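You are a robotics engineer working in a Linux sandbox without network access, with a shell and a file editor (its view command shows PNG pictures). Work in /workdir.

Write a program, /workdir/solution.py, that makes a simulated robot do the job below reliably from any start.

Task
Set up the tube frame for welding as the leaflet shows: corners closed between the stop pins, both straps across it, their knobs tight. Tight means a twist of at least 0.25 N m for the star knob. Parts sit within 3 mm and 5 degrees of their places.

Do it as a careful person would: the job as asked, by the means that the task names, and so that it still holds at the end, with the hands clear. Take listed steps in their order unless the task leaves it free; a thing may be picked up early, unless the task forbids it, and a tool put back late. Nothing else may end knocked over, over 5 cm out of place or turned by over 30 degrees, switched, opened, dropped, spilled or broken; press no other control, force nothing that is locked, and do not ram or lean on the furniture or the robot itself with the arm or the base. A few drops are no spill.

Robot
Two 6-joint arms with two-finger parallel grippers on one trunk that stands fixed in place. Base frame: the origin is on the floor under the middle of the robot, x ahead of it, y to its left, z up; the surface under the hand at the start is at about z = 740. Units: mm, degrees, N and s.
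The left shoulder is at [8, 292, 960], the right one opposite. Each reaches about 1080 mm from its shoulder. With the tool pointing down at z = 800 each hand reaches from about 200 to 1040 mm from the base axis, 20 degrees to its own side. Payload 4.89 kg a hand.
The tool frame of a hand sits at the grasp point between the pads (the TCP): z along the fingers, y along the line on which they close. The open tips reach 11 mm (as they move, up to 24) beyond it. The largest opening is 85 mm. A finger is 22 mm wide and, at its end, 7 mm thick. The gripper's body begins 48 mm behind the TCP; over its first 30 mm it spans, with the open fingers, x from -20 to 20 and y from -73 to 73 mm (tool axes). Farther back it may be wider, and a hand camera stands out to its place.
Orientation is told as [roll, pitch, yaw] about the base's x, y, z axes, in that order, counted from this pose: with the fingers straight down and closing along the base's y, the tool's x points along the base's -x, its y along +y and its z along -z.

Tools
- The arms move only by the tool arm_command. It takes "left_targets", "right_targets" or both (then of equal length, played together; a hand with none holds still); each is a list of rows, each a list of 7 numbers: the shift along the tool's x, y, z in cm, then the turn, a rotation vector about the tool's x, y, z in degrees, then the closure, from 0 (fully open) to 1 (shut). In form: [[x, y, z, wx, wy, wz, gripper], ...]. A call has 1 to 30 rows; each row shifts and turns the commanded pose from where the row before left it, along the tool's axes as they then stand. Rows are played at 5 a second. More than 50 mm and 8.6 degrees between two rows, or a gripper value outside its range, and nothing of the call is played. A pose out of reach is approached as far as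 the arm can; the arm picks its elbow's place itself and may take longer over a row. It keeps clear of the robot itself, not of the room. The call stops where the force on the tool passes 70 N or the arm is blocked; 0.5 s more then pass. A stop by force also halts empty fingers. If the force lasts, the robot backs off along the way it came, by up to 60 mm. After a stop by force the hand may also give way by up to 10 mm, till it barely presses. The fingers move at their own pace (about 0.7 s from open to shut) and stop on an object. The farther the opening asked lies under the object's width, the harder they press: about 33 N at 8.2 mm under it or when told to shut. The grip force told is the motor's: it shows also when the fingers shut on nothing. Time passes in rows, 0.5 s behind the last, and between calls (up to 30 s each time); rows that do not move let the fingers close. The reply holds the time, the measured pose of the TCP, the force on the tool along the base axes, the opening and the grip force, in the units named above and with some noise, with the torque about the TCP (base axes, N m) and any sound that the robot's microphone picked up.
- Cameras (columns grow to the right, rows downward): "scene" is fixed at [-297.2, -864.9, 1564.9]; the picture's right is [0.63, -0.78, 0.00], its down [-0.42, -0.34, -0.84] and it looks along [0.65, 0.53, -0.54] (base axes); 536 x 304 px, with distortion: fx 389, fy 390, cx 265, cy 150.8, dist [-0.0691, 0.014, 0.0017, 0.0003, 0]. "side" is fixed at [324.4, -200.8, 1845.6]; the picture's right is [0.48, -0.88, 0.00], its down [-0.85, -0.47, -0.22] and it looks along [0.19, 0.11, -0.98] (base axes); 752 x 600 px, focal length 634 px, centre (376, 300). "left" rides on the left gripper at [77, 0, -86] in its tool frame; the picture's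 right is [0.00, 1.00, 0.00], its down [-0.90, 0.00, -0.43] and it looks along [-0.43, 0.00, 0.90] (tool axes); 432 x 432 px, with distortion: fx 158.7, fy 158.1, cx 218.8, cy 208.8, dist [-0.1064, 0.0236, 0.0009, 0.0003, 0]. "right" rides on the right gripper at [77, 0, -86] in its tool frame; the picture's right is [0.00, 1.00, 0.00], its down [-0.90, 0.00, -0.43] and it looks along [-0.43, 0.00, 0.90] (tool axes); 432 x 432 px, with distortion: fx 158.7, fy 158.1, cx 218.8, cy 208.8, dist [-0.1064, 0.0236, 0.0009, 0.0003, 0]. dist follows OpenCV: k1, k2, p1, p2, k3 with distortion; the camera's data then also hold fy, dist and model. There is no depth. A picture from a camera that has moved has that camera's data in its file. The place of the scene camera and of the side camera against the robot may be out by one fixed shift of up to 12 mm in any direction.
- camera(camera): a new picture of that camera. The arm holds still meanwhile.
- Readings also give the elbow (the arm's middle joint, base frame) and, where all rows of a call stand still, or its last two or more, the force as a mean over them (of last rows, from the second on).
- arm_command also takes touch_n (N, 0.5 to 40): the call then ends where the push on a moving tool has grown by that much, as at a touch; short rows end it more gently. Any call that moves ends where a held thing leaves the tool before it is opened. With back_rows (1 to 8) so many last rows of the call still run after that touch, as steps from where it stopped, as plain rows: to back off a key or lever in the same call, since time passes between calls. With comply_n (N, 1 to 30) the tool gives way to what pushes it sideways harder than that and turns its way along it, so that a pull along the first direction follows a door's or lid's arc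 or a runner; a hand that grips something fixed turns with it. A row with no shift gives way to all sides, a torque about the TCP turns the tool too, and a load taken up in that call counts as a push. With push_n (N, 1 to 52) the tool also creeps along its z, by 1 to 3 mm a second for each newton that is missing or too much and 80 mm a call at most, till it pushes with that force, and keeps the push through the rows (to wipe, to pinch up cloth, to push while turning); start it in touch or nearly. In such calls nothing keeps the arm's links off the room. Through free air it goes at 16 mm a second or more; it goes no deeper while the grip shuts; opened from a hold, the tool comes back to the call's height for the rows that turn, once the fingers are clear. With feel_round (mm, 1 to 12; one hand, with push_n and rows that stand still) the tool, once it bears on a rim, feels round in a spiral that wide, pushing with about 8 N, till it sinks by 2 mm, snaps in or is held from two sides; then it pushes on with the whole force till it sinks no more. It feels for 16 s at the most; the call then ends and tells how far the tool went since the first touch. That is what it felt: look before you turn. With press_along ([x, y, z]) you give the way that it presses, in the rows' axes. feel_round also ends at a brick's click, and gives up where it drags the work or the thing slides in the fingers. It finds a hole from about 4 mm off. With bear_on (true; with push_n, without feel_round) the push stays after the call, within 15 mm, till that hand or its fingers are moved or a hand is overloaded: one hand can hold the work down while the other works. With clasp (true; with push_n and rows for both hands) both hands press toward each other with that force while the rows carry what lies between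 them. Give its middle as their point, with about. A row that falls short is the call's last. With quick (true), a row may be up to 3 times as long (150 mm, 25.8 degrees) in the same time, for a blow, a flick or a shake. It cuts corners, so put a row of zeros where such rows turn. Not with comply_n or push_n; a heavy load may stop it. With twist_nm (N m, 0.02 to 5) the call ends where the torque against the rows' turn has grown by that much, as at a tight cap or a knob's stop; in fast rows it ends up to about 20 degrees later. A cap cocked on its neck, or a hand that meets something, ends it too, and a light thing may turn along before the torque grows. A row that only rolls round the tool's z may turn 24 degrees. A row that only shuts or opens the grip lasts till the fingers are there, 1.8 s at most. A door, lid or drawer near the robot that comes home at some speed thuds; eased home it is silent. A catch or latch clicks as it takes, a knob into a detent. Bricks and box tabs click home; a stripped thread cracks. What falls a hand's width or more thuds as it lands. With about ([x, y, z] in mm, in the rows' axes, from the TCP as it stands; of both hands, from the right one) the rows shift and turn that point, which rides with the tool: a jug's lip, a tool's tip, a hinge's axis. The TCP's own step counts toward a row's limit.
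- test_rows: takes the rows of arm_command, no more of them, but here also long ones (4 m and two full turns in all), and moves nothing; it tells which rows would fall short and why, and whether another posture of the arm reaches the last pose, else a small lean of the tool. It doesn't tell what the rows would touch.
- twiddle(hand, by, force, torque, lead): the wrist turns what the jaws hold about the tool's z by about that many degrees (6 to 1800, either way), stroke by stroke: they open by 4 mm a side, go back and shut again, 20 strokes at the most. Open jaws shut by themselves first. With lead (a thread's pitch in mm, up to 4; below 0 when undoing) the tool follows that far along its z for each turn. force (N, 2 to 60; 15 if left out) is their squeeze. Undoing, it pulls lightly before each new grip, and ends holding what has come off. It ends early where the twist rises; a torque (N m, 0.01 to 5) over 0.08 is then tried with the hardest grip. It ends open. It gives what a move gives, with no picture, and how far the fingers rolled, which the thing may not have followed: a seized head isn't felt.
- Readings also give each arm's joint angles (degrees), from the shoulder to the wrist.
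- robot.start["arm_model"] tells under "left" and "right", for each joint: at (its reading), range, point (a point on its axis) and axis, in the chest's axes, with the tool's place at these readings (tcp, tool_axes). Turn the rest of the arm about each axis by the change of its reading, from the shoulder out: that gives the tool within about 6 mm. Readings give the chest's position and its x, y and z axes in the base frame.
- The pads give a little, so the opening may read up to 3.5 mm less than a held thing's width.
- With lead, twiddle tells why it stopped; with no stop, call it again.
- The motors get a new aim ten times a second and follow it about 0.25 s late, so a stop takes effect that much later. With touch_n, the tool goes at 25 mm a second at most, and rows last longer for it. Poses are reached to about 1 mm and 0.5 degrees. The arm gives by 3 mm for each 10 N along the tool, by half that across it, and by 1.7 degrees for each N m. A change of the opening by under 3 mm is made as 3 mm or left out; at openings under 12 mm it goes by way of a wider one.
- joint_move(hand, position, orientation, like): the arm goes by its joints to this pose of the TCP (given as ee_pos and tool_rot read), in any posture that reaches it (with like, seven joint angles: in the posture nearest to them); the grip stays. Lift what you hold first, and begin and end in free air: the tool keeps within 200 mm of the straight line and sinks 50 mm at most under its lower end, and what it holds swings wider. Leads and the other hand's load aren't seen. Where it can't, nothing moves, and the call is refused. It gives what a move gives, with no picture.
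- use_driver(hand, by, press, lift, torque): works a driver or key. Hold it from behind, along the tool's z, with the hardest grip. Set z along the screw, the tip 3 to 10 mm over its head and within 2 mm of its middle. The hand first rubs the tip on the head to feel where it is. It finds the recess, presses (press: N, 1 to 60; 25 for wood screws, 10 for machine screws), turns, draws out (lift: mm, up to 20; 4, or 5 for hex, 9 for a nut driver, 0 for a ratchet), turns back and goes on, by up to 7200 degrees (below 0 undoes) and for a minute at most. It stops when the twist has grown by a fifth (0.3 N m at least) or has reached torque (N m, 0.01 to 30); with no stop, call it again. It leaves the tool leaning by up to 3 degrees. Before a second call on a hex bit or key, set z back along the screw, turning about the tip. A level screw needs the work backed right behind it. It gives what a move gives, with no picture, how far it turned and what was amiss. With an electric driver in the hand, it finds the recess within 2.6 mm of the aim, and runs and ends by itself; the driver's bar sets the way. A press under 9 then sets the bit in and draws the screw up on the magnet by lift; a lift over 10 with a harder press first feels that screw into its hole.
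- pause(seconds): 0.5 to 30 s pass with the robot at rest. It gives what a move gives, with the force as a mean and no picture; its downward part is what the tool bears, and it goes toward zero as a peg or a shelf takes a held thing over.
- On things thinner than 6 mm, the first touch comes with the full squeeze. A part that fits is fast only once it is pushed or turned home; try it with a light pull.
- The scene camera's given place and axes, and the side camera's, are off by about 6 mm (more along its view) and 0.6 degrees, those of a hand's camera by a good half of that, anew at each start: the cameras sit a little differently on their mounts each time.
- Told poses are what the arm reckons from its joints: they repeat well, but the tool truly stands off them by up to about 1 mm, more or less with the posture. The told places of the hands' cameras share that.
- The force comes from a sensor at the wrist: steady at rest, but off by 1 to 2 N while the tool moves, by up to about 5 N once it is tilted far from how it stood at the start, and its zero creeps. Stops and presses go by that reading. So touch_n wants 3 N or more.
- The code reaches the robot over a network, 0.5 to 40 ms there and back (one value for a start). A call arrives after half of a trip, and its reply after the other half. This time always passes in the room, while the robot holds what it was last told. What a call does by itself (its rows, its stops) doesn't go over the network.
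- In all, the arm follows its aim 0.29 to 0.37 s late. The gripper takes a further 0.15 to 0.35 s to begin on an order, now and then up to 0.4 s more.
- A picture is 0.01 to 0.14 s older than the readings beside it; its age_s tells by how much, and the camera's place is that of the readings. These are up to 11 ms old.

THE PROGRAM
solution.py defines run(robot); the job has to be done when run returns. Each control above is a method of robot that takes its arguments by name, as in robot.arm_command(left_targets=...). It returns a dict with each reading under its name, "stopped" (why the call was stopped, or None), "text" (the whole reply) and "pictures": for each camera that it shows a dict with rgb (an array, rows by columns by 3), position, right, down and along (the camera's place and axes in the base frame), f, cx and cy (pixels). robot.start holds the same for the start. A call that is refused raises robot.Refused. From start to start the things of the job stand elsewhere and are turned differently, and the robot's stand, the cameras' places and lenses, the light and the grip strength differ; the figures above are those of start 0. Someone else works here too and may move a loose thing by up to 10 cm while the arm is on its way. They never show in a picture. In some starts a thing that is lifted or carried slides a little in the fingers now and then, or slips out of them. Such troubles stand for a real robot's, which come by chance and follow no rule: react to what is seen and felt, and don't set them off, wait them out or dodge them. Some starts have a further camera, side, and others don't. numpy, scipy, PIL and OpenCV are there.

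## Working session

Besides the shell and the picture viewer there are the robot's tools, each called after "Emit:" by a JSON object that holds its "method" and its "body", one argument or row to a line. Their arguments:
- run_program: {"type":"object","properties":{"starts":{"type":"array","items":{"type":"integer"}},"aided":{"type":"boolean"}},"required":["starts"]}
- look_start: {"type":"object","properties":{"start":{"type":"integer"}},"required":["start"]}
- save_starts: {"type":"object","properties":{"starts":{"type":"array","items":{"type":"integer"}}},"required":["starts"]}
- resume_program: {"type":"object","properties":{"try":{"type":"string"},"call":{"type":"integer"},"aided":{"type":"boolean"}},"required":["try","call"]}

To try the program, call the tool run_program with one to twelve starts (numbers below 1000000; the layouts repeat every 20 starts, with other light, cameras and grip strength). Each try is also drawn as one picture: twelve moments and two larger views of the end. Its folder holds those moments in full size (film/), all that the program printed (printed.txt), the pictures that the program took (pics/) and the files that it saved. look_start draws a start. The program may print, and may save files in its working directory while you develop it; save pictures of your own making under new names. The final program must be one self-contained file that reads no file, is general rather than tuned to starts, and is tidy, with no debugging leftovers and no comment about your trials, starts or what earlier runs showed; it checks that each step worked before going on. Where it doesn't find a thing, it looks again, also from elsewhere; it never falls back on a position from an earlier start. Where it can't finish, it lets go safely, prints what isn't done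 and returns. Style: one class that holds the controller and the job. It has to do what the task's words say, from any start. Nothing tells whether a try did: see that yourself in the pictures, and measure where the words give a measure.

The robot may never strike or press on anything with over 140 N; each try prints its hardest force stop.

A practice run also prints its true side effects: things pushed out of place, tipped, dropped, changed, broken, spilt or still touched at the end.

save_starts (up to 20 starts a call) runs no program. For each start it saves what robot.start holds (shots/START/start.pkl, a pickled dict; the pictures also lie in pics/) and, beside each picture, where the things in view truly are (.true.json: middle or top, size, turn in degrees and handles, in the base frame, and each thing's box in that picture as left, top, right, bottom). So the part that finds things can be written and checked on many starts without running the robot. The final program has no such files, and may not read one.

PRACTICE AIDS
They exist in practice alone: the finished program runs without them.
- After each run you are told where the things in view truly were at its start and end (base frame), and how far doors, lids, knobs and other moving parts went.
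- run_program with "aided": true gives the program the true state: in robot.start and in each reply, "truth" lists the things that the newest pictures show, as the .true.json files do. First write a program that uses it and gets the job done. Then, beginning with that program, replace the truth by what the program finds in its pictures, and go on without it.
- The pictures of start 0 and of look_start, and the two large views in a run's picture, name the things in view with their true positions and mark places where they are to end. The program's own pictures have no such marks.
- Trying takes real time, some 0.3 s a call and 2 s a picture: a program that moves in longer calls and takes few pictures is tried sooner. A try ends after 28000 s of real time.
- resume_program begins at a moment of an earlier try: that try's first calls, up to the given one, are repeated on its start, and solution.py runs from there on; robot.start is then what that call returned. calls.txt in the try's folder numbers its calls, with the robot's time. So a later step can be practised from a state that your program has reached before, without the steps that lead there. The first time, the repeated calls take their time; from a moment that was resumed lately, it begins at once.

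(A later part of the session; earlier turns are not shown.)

```bash
cd /workdir && sed -n 150,300p runs/030_start104/calls.txt | awk '{printf "%s:%s%s ", $1,$2,($4=="camera"?"C":"")}'; echo; ls runs/030_start104/pics | grep png | tr '\n' ' '
```

```text
150:276.2 151:276.2C 152:277.5 153:278.9 154:280.4 155:282.6 156:282.6C 157:284.9 158:285.0C 159:287.2 160:287.3C 161:291.8 162:291.9C 163:293.1 164:294.6 165:295.9 166:297.3 167:297.4C 168:302.8 169:302.8C 170:304.6 171:307.2 172:310.8 173:311.9 174:313.5 175:313.6C 176:317.9 177:318.0C 178:319.2 179:320.7 180:322.0 181:323.4 182:323.4C 183:324.9 184:329.9 185:329.9C 186:331.7 187:334.4 188:337.9 189:339.2 190:340.8 191:340.8C 192:347.6 193:350.1 194:350.1C 195:351.4 196:352.9 197:354.1 198:355.4 199:355.4C 200:362.2 201:364.1 202:364.1C 203:366.9 204:369.5 205:373.1 206:374.3 207:375.8 208:375.8C 209:379.1 210:383.0 211:383.0C 212:384.3 213:385.8 214:387.1 215:388.5 216:388.5C 217:393.8 218:393.9C 219:396.7 220:399.4 221:403.0 222:404.3 223:405.7 224:405.8C 225:410.1 226:415.0 227:415.0C 228:417.3 229:417.3C 230:419.6 231:419.6C 232:425.6 233:425.6C 234:426.9 235:428.4 236:429.7 237:431.1 238:431.2C 239:437.4 240:437.5C 241:439.1 242:441.4 243:452.6 244:453.8 245:455.2 246:455.3C 247:459.2 248:459.2C 249:460.5 250:462.0 251:463.2 252:464.7 253:464.7C 254:469.9 255:470.0C 256:471.6 257:473.8 258:490.0 259:491.3 260:492.7 261:492.8C 262:494.3 263:497.1 264:497.2C 265:499.4 266:499.5C 267:501.8 268:501.8C 269:516.5 270:516.5C 271:517.8 272:519.3 273:520.6 274:521.8 275:521.9C 276:524.4 277:524.4C 278:526.1 279:528.3 280:537.9 281:539.1 282:540.5 283:540.6C 284:542.9 285:542.9C 286:545.2 287:545.2C 288:547.5 289:547.5C 290:551.5 291:551.5C 292:552.8 293:554.3 294:555.5 295:557.0 296:557.0C 297:562.4 298:562.5C 299:563.9 300:565.6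 
000_left.png 000_right.png 000_scene.png 000_side.png 003_left.png 006_left.png 008_left.png 011_left.png 013_left.png 016_left.png 018_left.png 021_left.png 023_left.png 026_left.png 028_left.png 030_left.png 033_left.png 037_right.png 039_right.png 042_right.png 044_right.png 047_right.png 049_right.png 052_right.png 054_right.png 057_right.png 059_right.png 061_right.png 064_right.png 067_right.png 072_right.png 075_right.png 083_right.png 086_right.png 091_right.png 094_right.png 101_right.png 103_right.png 109_right.png 111_right.png 118_right.png 121_right.png 126_right.png 129_right.png 135_right.png 138_right.png 143_right.png 145_right.png 152_right.png 154_right.png 160_right.png 162_right.png 169_right.png 171_right.png 173_right.png 175_right.png 178_right.png 183_right.png 185_right.png 187_right.png 190_right.png 195_right.png 197_right.png 204_right.png 206_right.png 211_right.png 215_right.png 222_right.png 225_right.png 230_right.png 234_right.png 240_right.png 244_left.png 249_left.png 251_left.png 258_left.png 261_right.png 263_right.png 265_right.png 268_right.png 273_right.png 275_right.png 282_right.png 284_right.png 289_right.png 291_right.png 298_right.png 301_right.png 303_right.png 305_right.png 308_right.png 313_right.png 315_right.png 321_right.png 323_right.png 326_right.png 328_right.png 330_right.png 335_right.png 337_right.png 358_right.png 360_right.png 365_right.png 367_right.png 387_right.png 389_right.png 391_right.png 393_right.png 
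```

```bash
cd /workdir && for s in 031_start113 031_start115; do echo $s; sed -n 140,225p runs/$s/calls.txt | awk '{printf "%s:%s%s ", $1,$2,($4=="camera"?"C":"")}'; echo; done; cat > t37.py <<'E'
import sys,glob,cv2,numpy as np
rows=[]
for spec in sys.argv[1:]:
    d,a=spec.split(':'); a=int(a)
    calls=[int(l.split()[0]) for l in open(f'runs/{d}/calls.txt') if 'camera' in l]
    pics=[p for p in sorted(glob.glob(f'runs/{d}/pics/*.png')) if '/000_' not in p]
    ims=[]
    for c,p in [(c,p) for c,p in zip(calls,pics) if c>=a][:5]:
        im=cv2.imread(p)[20:340,50:390].copy(); cv2.putText(im,f'{d[-3:]} c{c}',(2,14),0,0.5,(0,0,255),1); ims.append(im)
    rows.append(np.hstack(ims))
cv2.imwrite('v/ev.png',np.vstack(rows))
E
python t37.py 030_start104:253 031_start113:148 031_start113:165 031_start115:148 031_start115:169
```

```text
031_start113
140:261.3 141:263.8 142:269.1 143:270.4 144:271.9 145:272.0C 146:274.7 147:274.7C 148:277.1 149:277.1C 150:279.4 151:279.4C 152:284.4 153:284.4C 154:285.8 155:287.3 156:288.6 157:290.1 158:290.1C 159:291.7 160:293.2 161:298.6 162:301.5 163:301.5C 164:303.8 165:303.8C 166:306.2 167:306.2C 168:315.2 169:315.2C 170:316.6 171:318.2 172:319.5 173:321.0 174:321.0C 175:326.7 176:326.7C 177:328.6 178:331.3 179:334.9 180:336.6 181:338.3 182:338.3C 183:342.5 184:342.5C 185:343.8 186:345.4 187:346.7 188:348.2 189:348.2C 190:353.7 191:353.7C 192:355.4 193:358.2 194:361.6 195:362.9 196:364.6 197:364.6C 198:368.9 199:369.0C 200:370.3 201:371.9 202:373.2 203:374.5 204:374.5C 205:381.4 206:382.9 207:382.9C 208:385.8 209:388.5 210:392.1 211:393.4 212:394.9 213:394.9C 214:400.9 215:401.0C 216:402.3 217:403.8 218:405.1 219:406.4 220:406.5C 221:411.4 222:411.5C 223:414.3 224:417.0 225:420.6 
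031_start115
140:253.3 141:256.5 142:257.3 143:259.3 144:260.7 145:260.7C 146:263.4 147:263.4C 148:265.6 149:265.6C 150:267.8 151:267.8C 152:272.7 153:272.7C 154:274.0 155:275.4 156:276.6 157:277.8 158:277.8C 159:282.7 160:282.7C 161:284.5 162:287.1 163:290.7 164:291.9 165:293.5 166:293.5C 167:294.9 168:299.5 169:299.6C 170:301.8 171:301.8C 172:303.6 173:303.6C 174:311.1 175:311.1C 176:312.5 177:313.9 178:315.1 179:316.5 180:316.5C 181:319.0 182:319.0C 183:320.7 184:323.3 185:326.9 186:328.1 187:329.7 188:329.7C 189:334.1 190:338.1 191:338.1C 192:339.3 193:340.7 194:341.9 195:343.1 196:343.1C 197:348.9 198:348.9C 199:350.7 200:353.3 201:357.0 202:358.1 203:359.8 204:359.8C 205:363.8 206:363.8C 207:365.0 208:366.5 209:367.7 210:368.9 211:368.9C 212:375.8 213:377.4 214:377.4C 215:380.2 216:382.8 217:386.4 218:387.4 219:388.8 220:388.8C 221:395.5 222:396.5 223:396.5C 224:397.7 225:399.2 
```

View /workdir/v/ev.png

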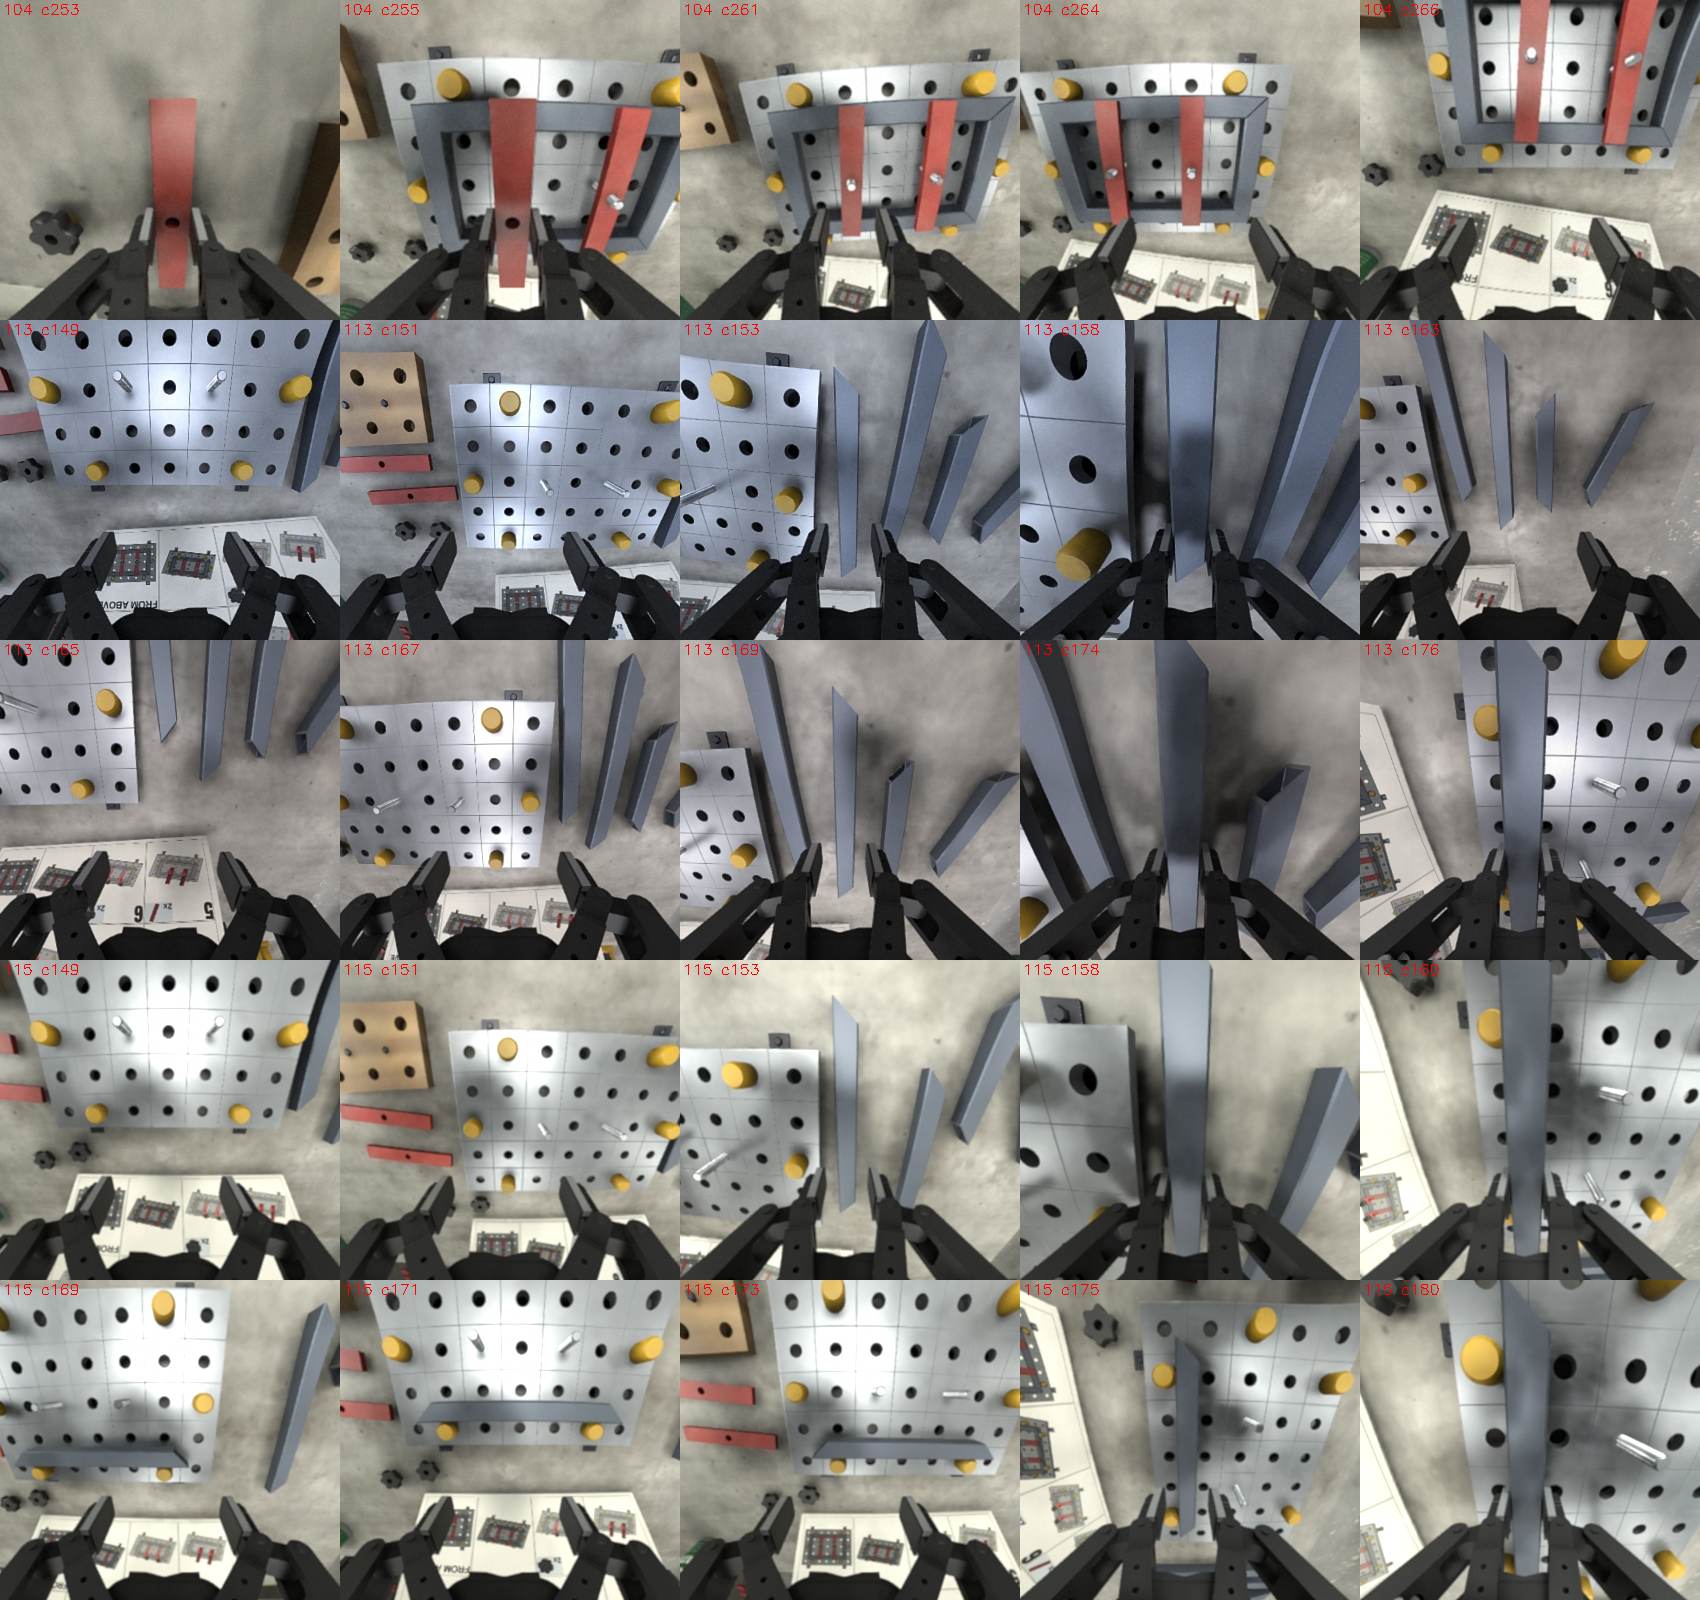

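Emit:
{"method": "run_program", "body": {
  "starts": [4020,15381,27745,38207,49671,50014,61236,72457,83698,94819,305922,716403]
}}

```text
start 4020: the program ran to its end; ended at 1399 s after 541 calls; force stops 0; side effects: none; picture: runs/032_start4020/film.png
truly, at the start (base frame, mm): stop pin middle [525.0, -382.0, 766.0], turned -90.0 degrees; stop pin middle [525.0, -440.0, 766.0], turned -90.0 degrees; stop pin middle [525.0, -498.0, 766.0], turned -90.0 degrees; stop pin middle [585.0, -382.0, 766.0], turned -90.0 degrees; stop pin middle [585.0, -440.0, 766.0], turned -90.0 degrees; stop pin middle [585.0, -498.0, 766.0], turned -90.0 degrees; long mitered tube middle [684.0, 94.0, 752.0], turned 0.0 degrees; short mitered tube middle [660.0, 196.0, 752.0], turned 176.0 degrees; long mitered tube middle [702.0, 139.0, 752.0], turned 0.0 degrees; short mitered tube middle [674.0, 272.0, 752.0], turned 168.0 degrees; clamp strap middle [669.0, -450.0, 745.0], turned -96.0 degrees; clamp strap middle [726.0, -490.0, 745.0], turned -92.0 degrees; star knob middle [746.0, -346.0, 751.0], turned -96.0 degrees; star knob middle [816.0, -487.0, 751.0], turned -93.0 degrees; leaflet middle [947.0, -192.0, 873.0], turned -94.0 degrees
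truly, at the end (base frame, mm): stop pin middle [665.0, 10.0, 776.0], turned -65.0 degrees; stop pin middle [765.0, -240.0, 776.0], turned -70.0 degrees; stop pin middle [565.0, -240.0, 776.0], turned -63.0 degrees; stop pin middle [765.0, -40.0, 776.0], turned -71.0 degrees; stop pin middle [565.0, -40.0, 776.0], turned -66.0 degrees; stop pin middle [665.0, -290.0, 776.0], turned -73.0 degrees; long mitered tube middle [590.0, -140.0, 784.0], turned 90.0 degrees; short mitered tube middle [664.0, -264.0, 784.0], turned 0.0 degrees; long mitered tube middle [740.0, -140.0, 784.0], turned 90.0 degrees; short mitered tube middle [665.0, -16.0, 784.0], turned -180.0 degrees; clamp strap middle [665.0, -90.0, 802.0], turned -180.0 degrees; clamp strap middle [665.0, -190.0, 802.0], turned -1.0 degrees; star knob middle [665.0, -90.0, 818.0], turned 72.0 degrees; star knob middle [665.0, -190.0, 818.0], turned -100.0 degrees
Placing a long tube: the long tube slipped out of the fingers.
Placing a long tube: the fingers met something on their way to the long tube.
Placing a long tube: the long tube slipped out of the fingers.
Placing a short tube: the short tube slipped out of the fingers.
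Placing a star knob: the star knob slipped out of the fingers.
Placing a star knob: the star knob is not where it was seen.
Placing a star knob: the star knob slipped out of the fingers.
The frame is set up and both knobs are tight.

start 15381: the program ran to its end; ended at 932 s after 316 calls; force stops 0; side effects: none; picture: runs/032_start15381/film.png
truly, at the start (base frame, mm): stop pin middle [625.0, -282.0, 766.0], turned -90.0 degrees; stop pin middle [625.0, -340.0, 766.0], turned -90.0 degrees; stop pin middle [625.0, -398.0, 766.0], turned -90.0 degrees; stop pin middle [685.0, -282.0, 766.0], turned -90.0 degrees; stop pin middle [685.0, -340.0, 766.0], turned -90.0 degrees; stop pin middle [685.0, -398.0, 766.0], turned -90.0 degrees; long mitered tube middle [717.0, 171.0, 752.0], turned -7.0 degrees; short mitered tube middle [666.0, 309.0, 752.0], turned 178.0 degrees; long mitered tube middle [760.0, 246.0, 752.0], turned -5.0 degrees; short mitered tube middle [876.0, 354.0, 752.0], turned -173.0 degrees; clamp strap middle [758.0, -334.0, 745.0], turned -84.0 degrees; clamp strap middle [818.0, -348.0, 745.0], turned -93.0 degrees; star knob middle [934.0, -272.0, 751.0], turned -62.0 degrees; star knob middle [902.0, -372.0, 751.0], turned -73.0 degrees
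truly, at the end (base frame, mm): stop pin middle [765.0, 110.0, 776.0], turned -81.0 degrees; stop pin middle [865.0, -140.0, 776.0], turned -82.0 degrees; stop pin middle [665.0, -140.0, 776.0], turned -67.0 degrees; stop pin middle [865.0, 60.0, 776.0], turned -67.0 degrees; stop pin middle [665.0, 60.0, 776.0], turned -58.0 degrees; stop pin middle [765.0, -190.0, 776.0], turned -73.0 degrees; long mitered tube middle [840.0, -40.0, 784.0], turned 90.0 degrees; short mitered tube middle [765.0, -164.0, 784.0], turned 0.0 degrees; long mitered tube middle [691.0, -40.0, 784.0], turned -90.0 degrees; short mitered tube middle [766.0, 84.0, 784.0], turned 180.0 degrees; clamp strap middle [765.0, 10.0, 802.0], turned -180.0 degrees; clamp strap middle [765.0, -90.0, 802.0], turned -180.0 degrees; star knob middle [765.0, 10.0, 818.0], turned -33.0 degrees; star knob middle [765.0, -90.0, 818.0], turned -94.0 degrees
The frame is set up and both knobs are tight.

start 27745: the program ran to its end; ended at 953 s after 333 calls; force stops 0; side effects: none; picture: runs/032_start27745/film.png
truly, at the start (base frame, mm): stop pin middle [475.0, -382.0, 766.0], turned -90.0 degrees; stop pin middle [475.0, -440.0, 766.0], turned -90.0 degrees; stop pin middle [475.0, -498.0, 766.0], turned -90.0 degrees; stop pin middle [535.0, -382.0, 766.0], turned -90.0 degrees; stop pin middle [535.0, -440.0, 766.0], turned -90.0 degrees; stop pin middle [535.0, -498.0, 766.0], turned -90.0 degrees; long mitered tube middle [622.0, 101.0, 752.0], turned -1.0 degrees; short mitered tube middle [530.0, 245.0, 752.0], turned 175.0 degrees; long mitered tube middle [555.0, 161.0, 752.0], turned -4.0 degrees; short mitered tube middle [588.0, 356.0, 752.0], turned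 -145.0 degrees; clamp strap middle [618.0, -381.0, 745.0], turned -92.0 degrees; clamp strap middle [673.0, -418.0, 745.0], turned -96.0 degrees; star knob middle [756.0, -340.0, 751.0], turned -93.0 degrees; star knob middle [735.0, -443.0, 751.0], turned 118.0 degrees
truly, at the end (base frame, mm): stop pin middle [615.0, 10.0, 776.0], turned -45.0 degrees; stop pin middle [715.0, -240.0, 776.0], turned -70.0 degrees; stop pin middle [515.0, -240.0, 776.0], turned -60.0 degrees; stop pin middle [715.0, -40.0, 776.0], turned -59.0 degrees; stop pin middle [515.0, -40.0, 776.0], turned -41.0 degrees; stop pin middle [615.0, -290.0, 776.0], turned -64.0 degrees; long mitered tube middle [690.0, -140.0, 784.0], turned 90.0 degrees; short mitered tube middle [615.0, -264.0, 784.0], turned 0.0 degrees; long mitered tube middle [540.0, -141.0, 784.0], turned -90.0 degrees; short mitered tube middle [616.0, -16.0, 784.0], turned -179.0 degrees; clamp strap middle [615.0, -90.0, 802.0], turned 179.0 degrees; clamp strap middle [615.0, -190.0, 802.0], turned 180.0 degrees; star knob middle [615.0, -90.0, 818.0], turned -9.0 degrees; star knob middle [615.0, -190.0, 818.0], turned 80.0 degrees
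Placing a long tube: the long tube slipped out of the fingers.
The frame is set up and both knobs are tight.

start 38207: the program ran to its end; ended at 934 s after 317 calls; force stops 0; side effects: none; picture: runs/032_start38207/film.png
truly, at the start (base frame, mm): stop pin middle [575.0, -282.0, 766.0], turned -90.0 degrees; stop pin middle [575.0, -340.0, 766.0], turned -90.0 degrees; stop pin middle [575.0, -398.0, 766.0], turned -90.0 degrees; stop pin middle [635.0, -282.0, 766.0], turned -90.0 degrees; stop pin middle [635.0, -340.0, 766.0], turned -90.0 degrees; stop pin middle [635.0, -398.0, 766.0], turned -90.0 degrees; long mitered tube middle [727.0, 180.0, 752.0], turned -1.0 degrees; short mitered tube middle [693.0, 335.0, 752.0], turned 176.0 degrees; long mitered tube middle [756.0, 262.0, 752.0], turned -1.0 degrees; short mitered tube middle [655.0, 450.0, 752.0], turned -43.0 degrees; clamp strap middle [730.0, -374.0, 745.0], turned -88.0 degrees; clamp strap middle [775.0, -340.0, 745.0], turned -90.0 degrees; star knob middle [933.0, -238.0, 751.0], turned -46.0 degrees; star knob middle [864.0, -357.0, 751.0], turned 90.0 degrees
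truly, at the end (base frame, mm): stop pin middle [715.0, 110.0, 776.0], turned -59.0 degrees; stop pin middle [815.0, -140.0, 776.0], turned -90.0 degrees; stop pin middle [615.0, -140.0, 776.0], turned -59.0 degrees; stop pin middle [815.0, 60.0, 776.0], turned -69.0 degrees; stop pin middle [615.0, 60.0, 776.0], turned -50.0 degrees; stop pin middle [715.0, -190.0, 776.0], turned -83.0 degrees; long mitered tube middle [790.0, -40.0, 784.0], turned 90.0 degrees; short mitered tube middle [715.0, -164.0, 784.0], turned 0.0 degrees; long mitered tube middle [640.0, -40.0, 784.0], turned -90.0 degrees; short mitered tube middle [715.0, 84.0, 784.0], turned -180.0 degrees; clamp strap middle [715.0, -90.0, 802.0], turned -180.0 degrees; clamp strap middle [715.0, 10.0, 802.0], turned 180.0 degrees; star knob middle [715.0, -90.0, 818.0], turned -97.0 degrees; star knob middle [715.0, 10.0, 818.0], turned 90.0 degrees
The frame is set up and both knobs are tight.

start 49671: the program ran to its end; ended at 905 s after 319 calls; force stops 0; side effects: none; picture: runs/032_start49671/film.png
truly, at the start (base frame, mm): stop pin middle [575.0, -382.0, 766.0], turned -90.0 degrees; stop pin middle [575.0, -440.0, 766.0], turned -90.0 degrees; stop pin middle [575.0, -498.0, 766.0], turned -90.0 degrees; stop pin middle [635.0, -382.0, 766.0], turned -90.0 degrees; stop pin middle [635.0, -440.0, 766.0], turned -90.0 degrees; stop pin middle [635.0, -498.0, 766.0], turned -90.0 degrees; long mitered tube middle [658.0, 72.0, 752.0], turned -3.0 degrees; short mitered tube middle [646.0, 211.0, 752.0], turned -170.0 degrees; long mitered tube middle [737.0, 141.0, 752.0], turned 0.0 degrees; short mitered tube middle [609.0, 314.0, 752.0], turned 18.0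 degrees; clamp strap middle [721.0, -428.0, 745.0], turned -98.0 degrees; clamp strap middle [784.0, -441.0, 745.0], turned -96.0 degrees; star knob middle [848.0, -371.0, 751.0], turned -102.0 degrees; star knob middle [853.0, -461.0, 751.0], turned 162.0 degrees
truly, at the end (base frame, mm): stop pin middle [715.0, 10.0, 776.0], turned -68.0 degrees; stop pin middle [815.0, -240.0, 776.0], turned -72.0 degrees; stop pin middle [615.0, -240.0, 776.0], turned -73.0 degrees; stop pin middle [815.0, -40.0, 776.0], turned -70.0 degrees; stop pin middle [615.0, -40.0, 776.0], turned -60.0 degrees; stop pin middle [715.0, -290.0, 776.0], turned -61.0 degrees; long mitered tube middle [790.0, -139.0, 784.0], turned 90.0 degrees; short mitered tube middle [715.0, -263.0, 784.0], turned 0.0 degrees; long mitered tube middle [640.0, -140.0, 784.0], turned -90.0 degrees; short mitered tube middle [715.0, -16.0, 784.0], turned -180.0 degrees; clamp strap middle [715.0, -90.0, 802.0], turned -180.0 degrees; clamp strap middle [715.0, -190.0, 802.0], turned -180.0 degrees; star knob middle [715.0, -90.0, 818.0], turned -153.0 degrees; star knob middle [715.0, -190.0, 818.0], turned 141.0 degrees
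The frame is set up and both knobs are tight.

start 50014: the program ran to its end; ended at 932 s after 323 calls; force stops 0; side effects: none; picture: runs/032_start50014/film.png
truly, at the start (base frame, mm): stop pin middle [575.0, -182.0, 766.0], turned -90.0 degrees; stop pin middle [575.0, -240.0, 766.0], turned -90.0 degrees; stop pin middle [575.0, -298.0, 766.0], turned -90.0 degrees; stop pin middle [635.0, -182.0, 766.0], turned -90.0 degrees; stop pin middle [635.0, -240.0, 766.0], turned -90.0 degrees; stop pin middle [635.0, -298.0, 766.0], turned -90.0 degrees; long mitered tube middle [682.0, 263.0, 752.0], turned 5.0 degrees; short mitered tube middle [711.0, 413.0, 752.0], turned 179.0 degrees; long mitered tube middle [726.0, 367.0, 752.0], turned 1.0 degrees; short mitered tube middle [619.0, 544.0, 752.0], turned 51.0 degrees; clamp strap middle [701.0, -232.0, 745.0], turned -99.0 degrees; clamp strap middle [764.0, -225.0, 745.0], turned -92.0 degrees; star knob middle [844.0, -153.0, 751.0], turned -74.0 degrees; star knob middle [886.0, -255.0, 751.0], turned 8.0 degrees; leaflet middle [1018.0, 7.0, 873.0], turned -93.0 degrees
truly, at the end (base frame, mm): stop pin middle [715.0, 210.0, 776.0], turned -58.0 degrees; stop pin middle [615.0, 160.0, 776.0], turned -75.0 degrees; stop pin middle [715.0, -90.0, 776.0], turned -86.0 degrees; stop pin middle [815.0, 160.0, 776.0], turned -52.0 degrees; stop pin middle [815.0, -40.0, 776.0], turned -66.0 degrees; stop pin middle [615.0, -40.0, 776.0], turned -73.0 degrees; long mitered tube middle [641.0, 60.0, 784.0], turned -90.0 degrees; short mitered tube middle [715.0, -64.0, 784.0], turned 0.0 degrees; long mitered tube middle [790.0, 61.0, 784.0], turned 90.0 degrees; short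 mitered tube middle [716.0, 184.0, 784.0], turned -180.0 degrees; clamp strap middle [715.0, 110.0, 802.0], turned 0.0 degrees; clamp strap middle [715.0, 10.0, 802.0], turned 179.0 degrees; star knob middle [715.0, 110.0, 818.0], turned -92.0 degrees; star knob middle [715.0, 10.0, 818.0], turned 24.0 degrees
The frame is set up and both knobs are tight.

start 61236: the program ran to its end; ended at 952 s after 344 calls; force stops 0; side effects: none; picture: runs/032_start61236/film.png
truly, at the start (base frame, mm): stop pin middle [575.0, -182.0, 766.0], turned -90.0 degrees; stop pin middle [575.0, -240.0, 766.0], turned -90.0 degrees; stop pin middle [575.0, -298.0, 766.0], turned -90.0 degrees; stop pin middle [635.0, -182.0, 766.0], turned -90.0 degrees; stop pin middle [635.0, -240.0, 766.0], turned -90.0 degrees; stop pin middle [635.0, -298.0, 766.0], turned -90.0 degrees; long mitered tube middle [700.0, 277.0, 752.0], turned -11.0 degrees; short mitered tube middle [602.0, 406.0, 752.0], turned 178.0 degrees; long mitered tube middle [677.0, 351.0, 752.0], turned 3.0 degrees; short mitered tube middle [617.0, 529.0, 752.0], turned 127.0 degrees; clamp strap middle [716.0, -258.0, 745.0], turned -94.0 degrees; clamp strap middle [774.0, -237.0, 745.0], turned -89.0 degrees; star knob middle [837.0, -147.0, 751.0], turned 99.0 degrees; star knob middle [859.0, -278.0, 751.0], turned -84.0 degrees
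truly, at the end (base frame, mm): stop pin middle [615.0, -40.0, 776.0], turned -103.0 degrees; stop pin middle [715.0, 210.0, 776.0], turned -53.0 degrees; stop pin middle [815.0, -40.0, 776.0], turned -62.0 degrees; stop pin middle [815.0, 160.0, 776.0], turned -61.0 degrees; stop pin middle [615.0, 160.0, 776.0], turned -68.0 degrees; stop pin middle [715.0, -90.0, 776.0], turned -75.0 degrees; long mitered tube middle [790.0, 60.0, 784.0], turned 90.0 degrees; short mitered tube middle [715.0, -64.0, 784.0], turned 0.0 degrees; long mitered tube middle [640.0, 60.0, 784.0], turned -90.0 degrees; short mitered tube middle [716.0, 183.0, 784.0], turned -180.0 degrees; clamp strap middle [715.0, 10.0, 802.0], turned 179.0 degrees; clamp strap middle [715.0, 110.0, 802.0], turned -180.0 degrees; star knob middle [715.0, 110.0, 818.0], turned 32.0 degrees; star knob middle [715.0, 10.0, 818.0], turned -78.0 degrees
Placing a stop pin: the stop pin slipped out of the fingers.
The frame is set up and both knobs are tight.

start 72457: the program ran to its end; ended at 901 s after 317 calls; force stops 0; side effects: none; picture: runs/032_start72457/film.png
truly, at the start (base frame, mm): stop pin middle [575.0, -282.0, 766.0], turned -90.0 degrees; stop pin middle [575.0, -340.0, 766.0], turned -90.0 degrees; stop pin middle [575.0, -398.0, 766.0], turned -90.0 degrees; stop pin middle [635.0, -282.0, 766.0], turned -90.0 degrees; stop pin middle [635.0, -340.0, 766.0], turned -90.0 degrees; stop pin middle [635.0, -398.0, 766.0], turned -90.0 degrees; long mitered tube middle [742.0, 187.0, 752.0], turned 2.0 degrees; short mitered tube middle [626.0, 302.0, 752.0], turned 175.0 degrees; long mitered tube middle [660.0, 247.0, 752.0], turned -2.0 degrees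; short mitered tube middle [572.0, 428.0, 752.0], turned -56.0 degrees; clamp strap middle [698.0, -276.0, 745.0], turned -95.0 degrees; clamp strap middle [782.0, -345.0, 745.0], turned -86.0 degrees; star knob middle [839.0, -257.0, 751.0], turned -96.0 degrees; star knob middle [861.0, -396.0, 751.0], turned -111.0 degrees
truly, at the end (base frame, mm): stop pin middle [715.0, 110.0, 776.0], turned -57.0 degrees; stop pin middle [815.0, -140.0, 776.0], turned -88.0 degrees; stop pin middle [615.0, -140.0, 776.0], turned -68.0 degrees; stop pin middle [815.0, 60.0, 776.0], turned -80.0 degrees; stop pin middle [615.0, 60.0, 776.0], turned -51.0 degrees; stop pin middle [715.0, -190.0, 776.0], turned -80.0 degrees; long mitered tube middle [790.0, -40.0, 784.0], turned 90.0 degrees; short mitered tube middle [715.0, -164.0, 784.0], turned 0.0 degrees; long mitered tube middle [640.0, -40.0, 784.0], turned -90.0 degrees; short mitered tube middle [715.0, 84.0, 784.0], turned 180.0 degrees; clamp strap middle [715.0, 10.0, 802.0], turned 180.0 degrees; clamp strap middle [715.0, -90.0, 802.0], turned -180.0 degrees; star knob middle [715.0, 10.0, 818.0], turned -90.0 degrees; star knob middle [715.0, -90.0, 818.0], turned -155.0 degrees
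The frame is set up and both knobs are tight.

start 83698: the program ran to its end; ended at 917 s after 329 calls; force stops 0; side effects: none; picture: runs/032_start83698/film.png
truly, at the start (base frame, mm): stop pin middle [625.0, -182.0, 766.0], turned -90.0 degrees; stop pin middle [625.0, -240.0, 766.0], turned -90.0 degrees; stop pin middle [625.0, -298.0, 766.0], turned -90.0 degrees; stop pin middle [685.0, -182.0, 766.0], turned -90.0 degrees; stop pin middle [685.0, -240.0, 766.0], turned -90.0 degrees; stop pin middle [685.0, -298.0, 766.0], turned -90.0 degrees; long mitered tube middle [780.0, 268.0, 752.0], turned 6.0 degrees; short mitered tube middle [667.0, 421.0, 752.0], turned -179.0 degrees; long mitered tube middle [781.0, 330.0, 752.0], turned 1.0 degrees; short mitered tube middle [678.0, 556.0, 752.0], turned 99.0 degrees; clamp strap middle [763.0, -214.0, 745.0], turned -81.0 degrees; clamp strap middle [829.0, -223.0, 745.0], turned -83.0 degrees; star knob middle [891.0, -191.0, 751.0], turned -88.0 degrees; star knob middle [939.0, -287.0, 751.0], turned 122.0 degrees
truly, at the end (base frame, mm): stop pin middle [765.0, 210.0, 776.0], turned -53.0 degrees; stop pin middle [665.0, 160.0, 776.0], turned -64.0 degrees; stop pin middle [665.0, -40.0, 776.0], turned -71.0 degrees; stop pin middle [865.0, 160.0, 776.0], turned -60.0 degrees; stop pin middle [865.0, -40.0, 776.0], turned -73.0 degrees; stop pin middle [765.0, -90.0, 776.0], turned -69.0 degrees; long mitered tube middle [690.0, 61.0, 784.0], turned -90.0 degrees; short mitered tube middle [765.0, -64.0, 784.0], turned 0.0 degrees; long mitered tube middle [840.0, 60.0, 784.0], turned 90.0 degrees; short mitered tube middle [766.0, 184.0, 784.0], turned 180.0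 degrees; clamp strap middle [765.0, 110.0, 802.0], turned 180.0 degrees; clamp strap middle [765.0, 10.0, 802.0], turned 180.0 degrees; star knob middle [765.0, 110.0, 818.0], turned -94.0 degrees; star knob middle [765.0, 10.0, 818.0], turned 145.0 degrees
The frame is set up and both knobs are tight.

start 94819: the program ran to its end; ended at 1035 s after 371 calls; force stops 0; side effects: none; picture: runs/032_start94819/film.png
truly, at the start (base frame, mm): stop pin middle [575.0, -332.0, 766.0], turned -90.0 degrees; stop pin middle [575.0, -390.0, 766.0], turned -90.0 degrees; stop pin middle [575.0, -448.0, 766.0], turned -90.0 degrees; stop pin middle [635.0, -332.0, 766.0], turned -90.0 degrees; stop pin middle [635.0, -390.0, 766.0], turned -90.0 degrees; stop pin middle [635.0, -448.0, 766.0], turned -90.0 degrees; long mitered tube middle [662.0, 112.0, 752.0], turned 4.0 degrees; short mitered tube middle [650.0, 260.0, 752.0], turned -180.0 degrees; long mitered tube middle [714.0, 195.0, 752.0], turned -8.0 degrees; short mitered tube middle [671.0, 384.0, 752.0], turned 137.0 degrees; clamp strap middle [699.0, -403.0, 745.0], turned -90.0 degrees; clamp strap middle [752.0, -371.0, 745.0], turned -95.0 degrees; star knob middle [848.0, -328.0, 751.0], turned -94.0 degrees; star knob middle [955.0, -385.0, 751.0], turned -79.0 degrees
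truly, at the end (base frame, mm): stop pin middle [715.0, 60.0, 776.0], turned -66.0 degrees; stop pin middle [815.0, -190.0, 776.0], turned -83.0 degrees; stop pin middle [615.0, -190.0, 776.0], turned -75.0 degrees; stop pin middle [815.0, 10.0, 776.0], turned -75.0 degrees; stop pin middle [615.0, 10.0, 776.0], turned -52.0 degrees; stop pin middle [715.0, -240.0, 776.0], turned -79.0 degrees; long mitered tube middle [640.0, -90.0, 784.0], turned -90.0 degrees; short mitered tube middle [715.0, -214.0, 784.0], turned 0.0 degrees; long mitered tube middle [790.0, -90.0, 784.0], turned 90.0 degrees; short mitered tube middle [715.0, 34.0, 784.0], turned 180.0 degrees; clamp strap middle [715.0, -140.0, 802.0], turned 180.0 degrees; clamp strap middle [715.0, -40.0, 802.0], turned 179.0 degrees; star knob middle [715.0, -40.0, 818.0], turned -94.0 degrees; star knob middle [715.0, -140.0, 818.0], turned -96.0 degrees
Placing a long tube: the long tube slipped out of the fingers.
Placing a short tube: the short tube slipped out of the fingers.
Placing a short tube: the short tube slipped out of the fingers.
The frame is set up and both knobs are tight.

start 305922: the program ran to its end; ended at 1011 s after 367 calls; force stops 0; side effects: none; picture: runs/032_start305922/film.png
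truly, at the start (base frame, mm): stop pin middle [475.0, -232.0, 766.0], turned -90.0 degrees; stop pin middle [475.0, -290.0, 766.0], turned -90.0 degrees; stop pin middle [475.0, -348.0, 766.0], turned -90.0 degrees; stop pin middle [535.0, -232.0, 766.0], turned -90.0 degrees; stop pin middle [535.0, -290.0, 766.0], turned -90.0 degrees; stop pin middle [535.0, -348.0, 766.0], turned -90.0 degrees; long mitered tube middle [538.0, 234.0, 752.0], turned 6.0 degrees; short mitered tube middle [585.0, 358.0, 752.0], turned 178.0 degrees; long mitered tube middle [629.0, 305.0, 752.0], turned 2.0 degrees; short mitered tube middle [475.0, 494.0, 752.0], turned -52.0 degrees; clamp strap middle [612.0, -313.0, 745.0], turned -88.0 degrees; clamp strap middle [677.0, -327.0, 745.0], turned -90.0 degrees; star knob middle [815.0, -175.0, 751.0], turned -79.0 degrees; star knob middle [848.0, -297.0, 751.0], turned -11.0 degrees; leaflet middle [904.0, 85.0, 873.0], turned -84.0 degrees
truly, at the end (base frame, mm): stop pin middle [615.0, 160.0, 776.0], turned -66.0 degrees; stop pin middle [715.0, -90.0, 776.0], turned -71.0 degrees; stop pin middle [515.0, -90.0, 776.0], turned -75.0 degrees; stop pin middle [715.0, 110.0, 776.0], turned -77.0 degrees; stop pin middle [515.0, 110.0, 776.0], turned -59.0 degrees; stop pin middle [615.0, -140.0, 776.0], turned -68.0 degrees; long mitered tube middle [540.0, 10.0, 784.0], turned 90.0 degrees; short mitered tube middle [615.0, -114.0, 784.0], turned 0.0 degrees; long mitered tube middle [690.0, 10.0, 784.0], turned 90.0 degrees; short mitered tube middle [616.0, 134.0, 784.0], turned -180.0 degrees; clamp strap middle [615.0, 60.0, 802.0], turned 180.0 degrees; clamp strap middle [615.0, -40.0, 802.0], turned 180.0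 degrees; star knob middle [615.0, 60.0, 818.0], turned -94.0 degrees; star knob middle [615.0, -40.0, 818.0], turned 18.0 degrees
Placing a long tube: the long tube slipped out of the fingers.
Placing a strap: the fingers met something on their way to the strap.
The frame is set up and both knobs are tight.

start 716403: the program ran to its end; ended at 941 s after 314 calls; force stops 0; side effects: none; picture: runs/032_start716403/film.png
truly, at the start (base frame, mm): stop pin middle [525.0, -282.0, 766.0], turned -90.0 degrees; stop pin middle [525.0, -340.0, 766.0], turned -90.0 degrees; stop pin middle [525.0, -398.0, 766.0], turned -90.0 degrees; stop pin middle [585.0, -282.0, 766.0], turned -90.0 degrees; stop pin middle [585.0, -340.0, 766.0], turned -90.0 degrees; stop pin middle [585.0, -398.0, 766.0], turned -90.0 degrees; long mitered tube middle [675.0, 178.0, 752.0], turned -6.0 degrees; short mitered tube middle [644.0, 319.0, 752.0], turned -178.0 degrees; long mitered tube middle [614.0, 268.0, 752.0], turned 0.0 degrees; short mitered tube middle [547.0, 382.0, 752.0], turned 173.0 degrees; clamp strap middle [650.0, -385.0, 745.0], turned -97.0 degrees; clamp strap middle [704.0, -348.0, 745.0], turned -92.0 degrees; star knob middle [819.0, -296.0, 751.0], turned -64.0 degrees; star knob middle [786.0, -374.0, 751.0], turned -56.0 degrees; anti spatter tin middle [1020.0, -490.0, 815.0], turned -90.0 degrees
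truly, at the end (base frame, mm): stop pin middle [665.0, 110.0, 776.0], turned -72.0 degrees; stop pin middle [765.0, -140.0, 776.0], turned -84.0 degrees; stop pin middle [565.0, -140.0, 776.0], turned -58.0 degrees; stop pin middle [765.0, 60.0, 776.0], turned -71.0 degrees; stop pin middle [565.0, 60.0, 776.0], turned -47.0 degrees; stop pin middle [665.0, -190.0, 776.0], turned -78.0 degrees; long mitered tube middle [740.0, -40.0, 784.0], turned 90.0 degrees; short mitered tube middle [665.0, -164.0, 784.0], turned 0.0 degrees; long mitered tube middle [590.0, -39.0, 784.0], turned -90.0 degrees; short mitered tube middle [665.0, 84.0, 784.0], turned -180.0 degrees; clamp strap middle [665.0, 10.0, 802.0], turned 178.0 degrees; clamp strap middle [665.0, -90.0, 802.0], turned -180.0 degrees; star knob middle [665.0, 10.0, 818.0], turned -30.0 degrees; star knob middle [665.0, -90.0, 818.0], turned -107.0 degrees
The frame is set up and both knobs are tight.
```

```bash
cd /workdir && python - <<'E'
import glob,cv2,numpy as np
rows=[]
for d in ('032_start4020','032_start305922'):
    p=sorted(glob.glob(f'runs/{d}/pics/*.png'))[-3:]
    rows.append(np.hstack([cv2.resize(cv2.imread(x)[0:300,30:400],None,fx=1.5,fy=1.5,interpolation=cv2.INTER_CUBIC) for x in p]))
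cv2.imwrite('v/ends.png',np.vstack(rows))
E
cat runs/03[012]_*/printed.txt | sed 's/.*: //; s/\(stop pin\|long tube\|short tube\|star knob\|strap\)/X/' | sort | uniq -c; grep -l slipped runs/03[012]_*/printed.txt | wc -l; grep -l Placing runs/03[012]_*/printed.txt | wc -l; cmp solution.py runs/032_start4020/solution.py && echo same; grep -n "#" solution.py | cut -c1-150 | grep -i "start\b\|run \|trial\|earlier\|debug"
```

```text
     32 The frame is set up and both knobs are tight.
      2 the X is not seen in its place.
      1 the X is not seen in the fingers as it should be.
      1 the X is not where it was seen.
     17 the X slipped out of the fingers.
      3 the fingers did not close on the X.
      5 the fingers met something on their way to the X.
11
17
same
```

View /workdir/v/ends.png

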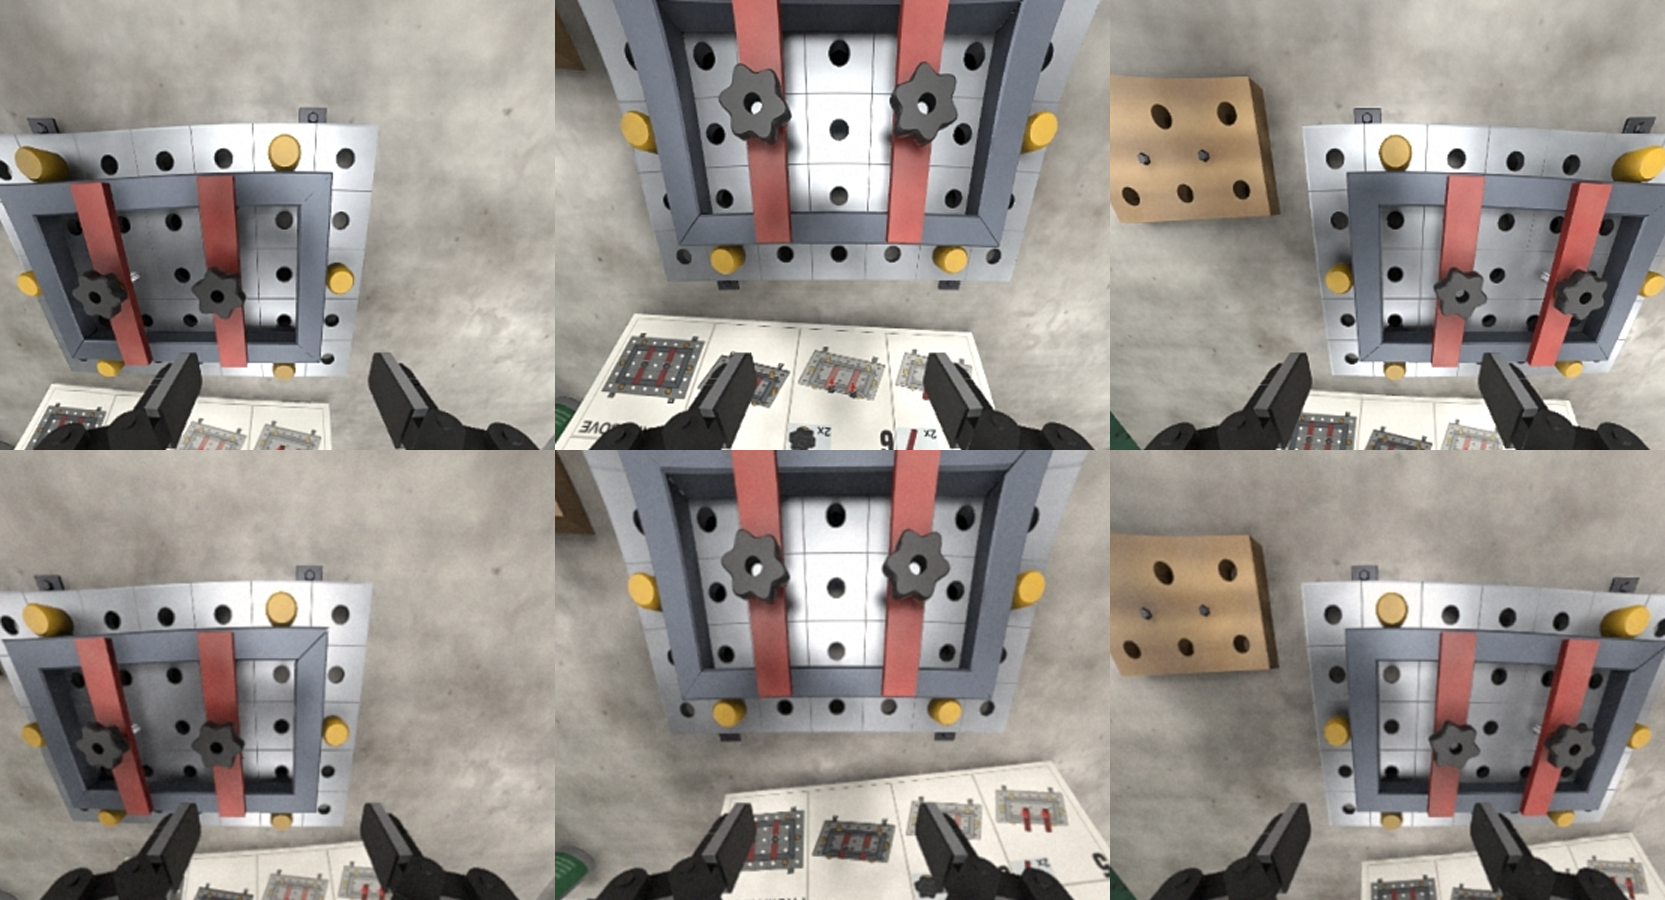

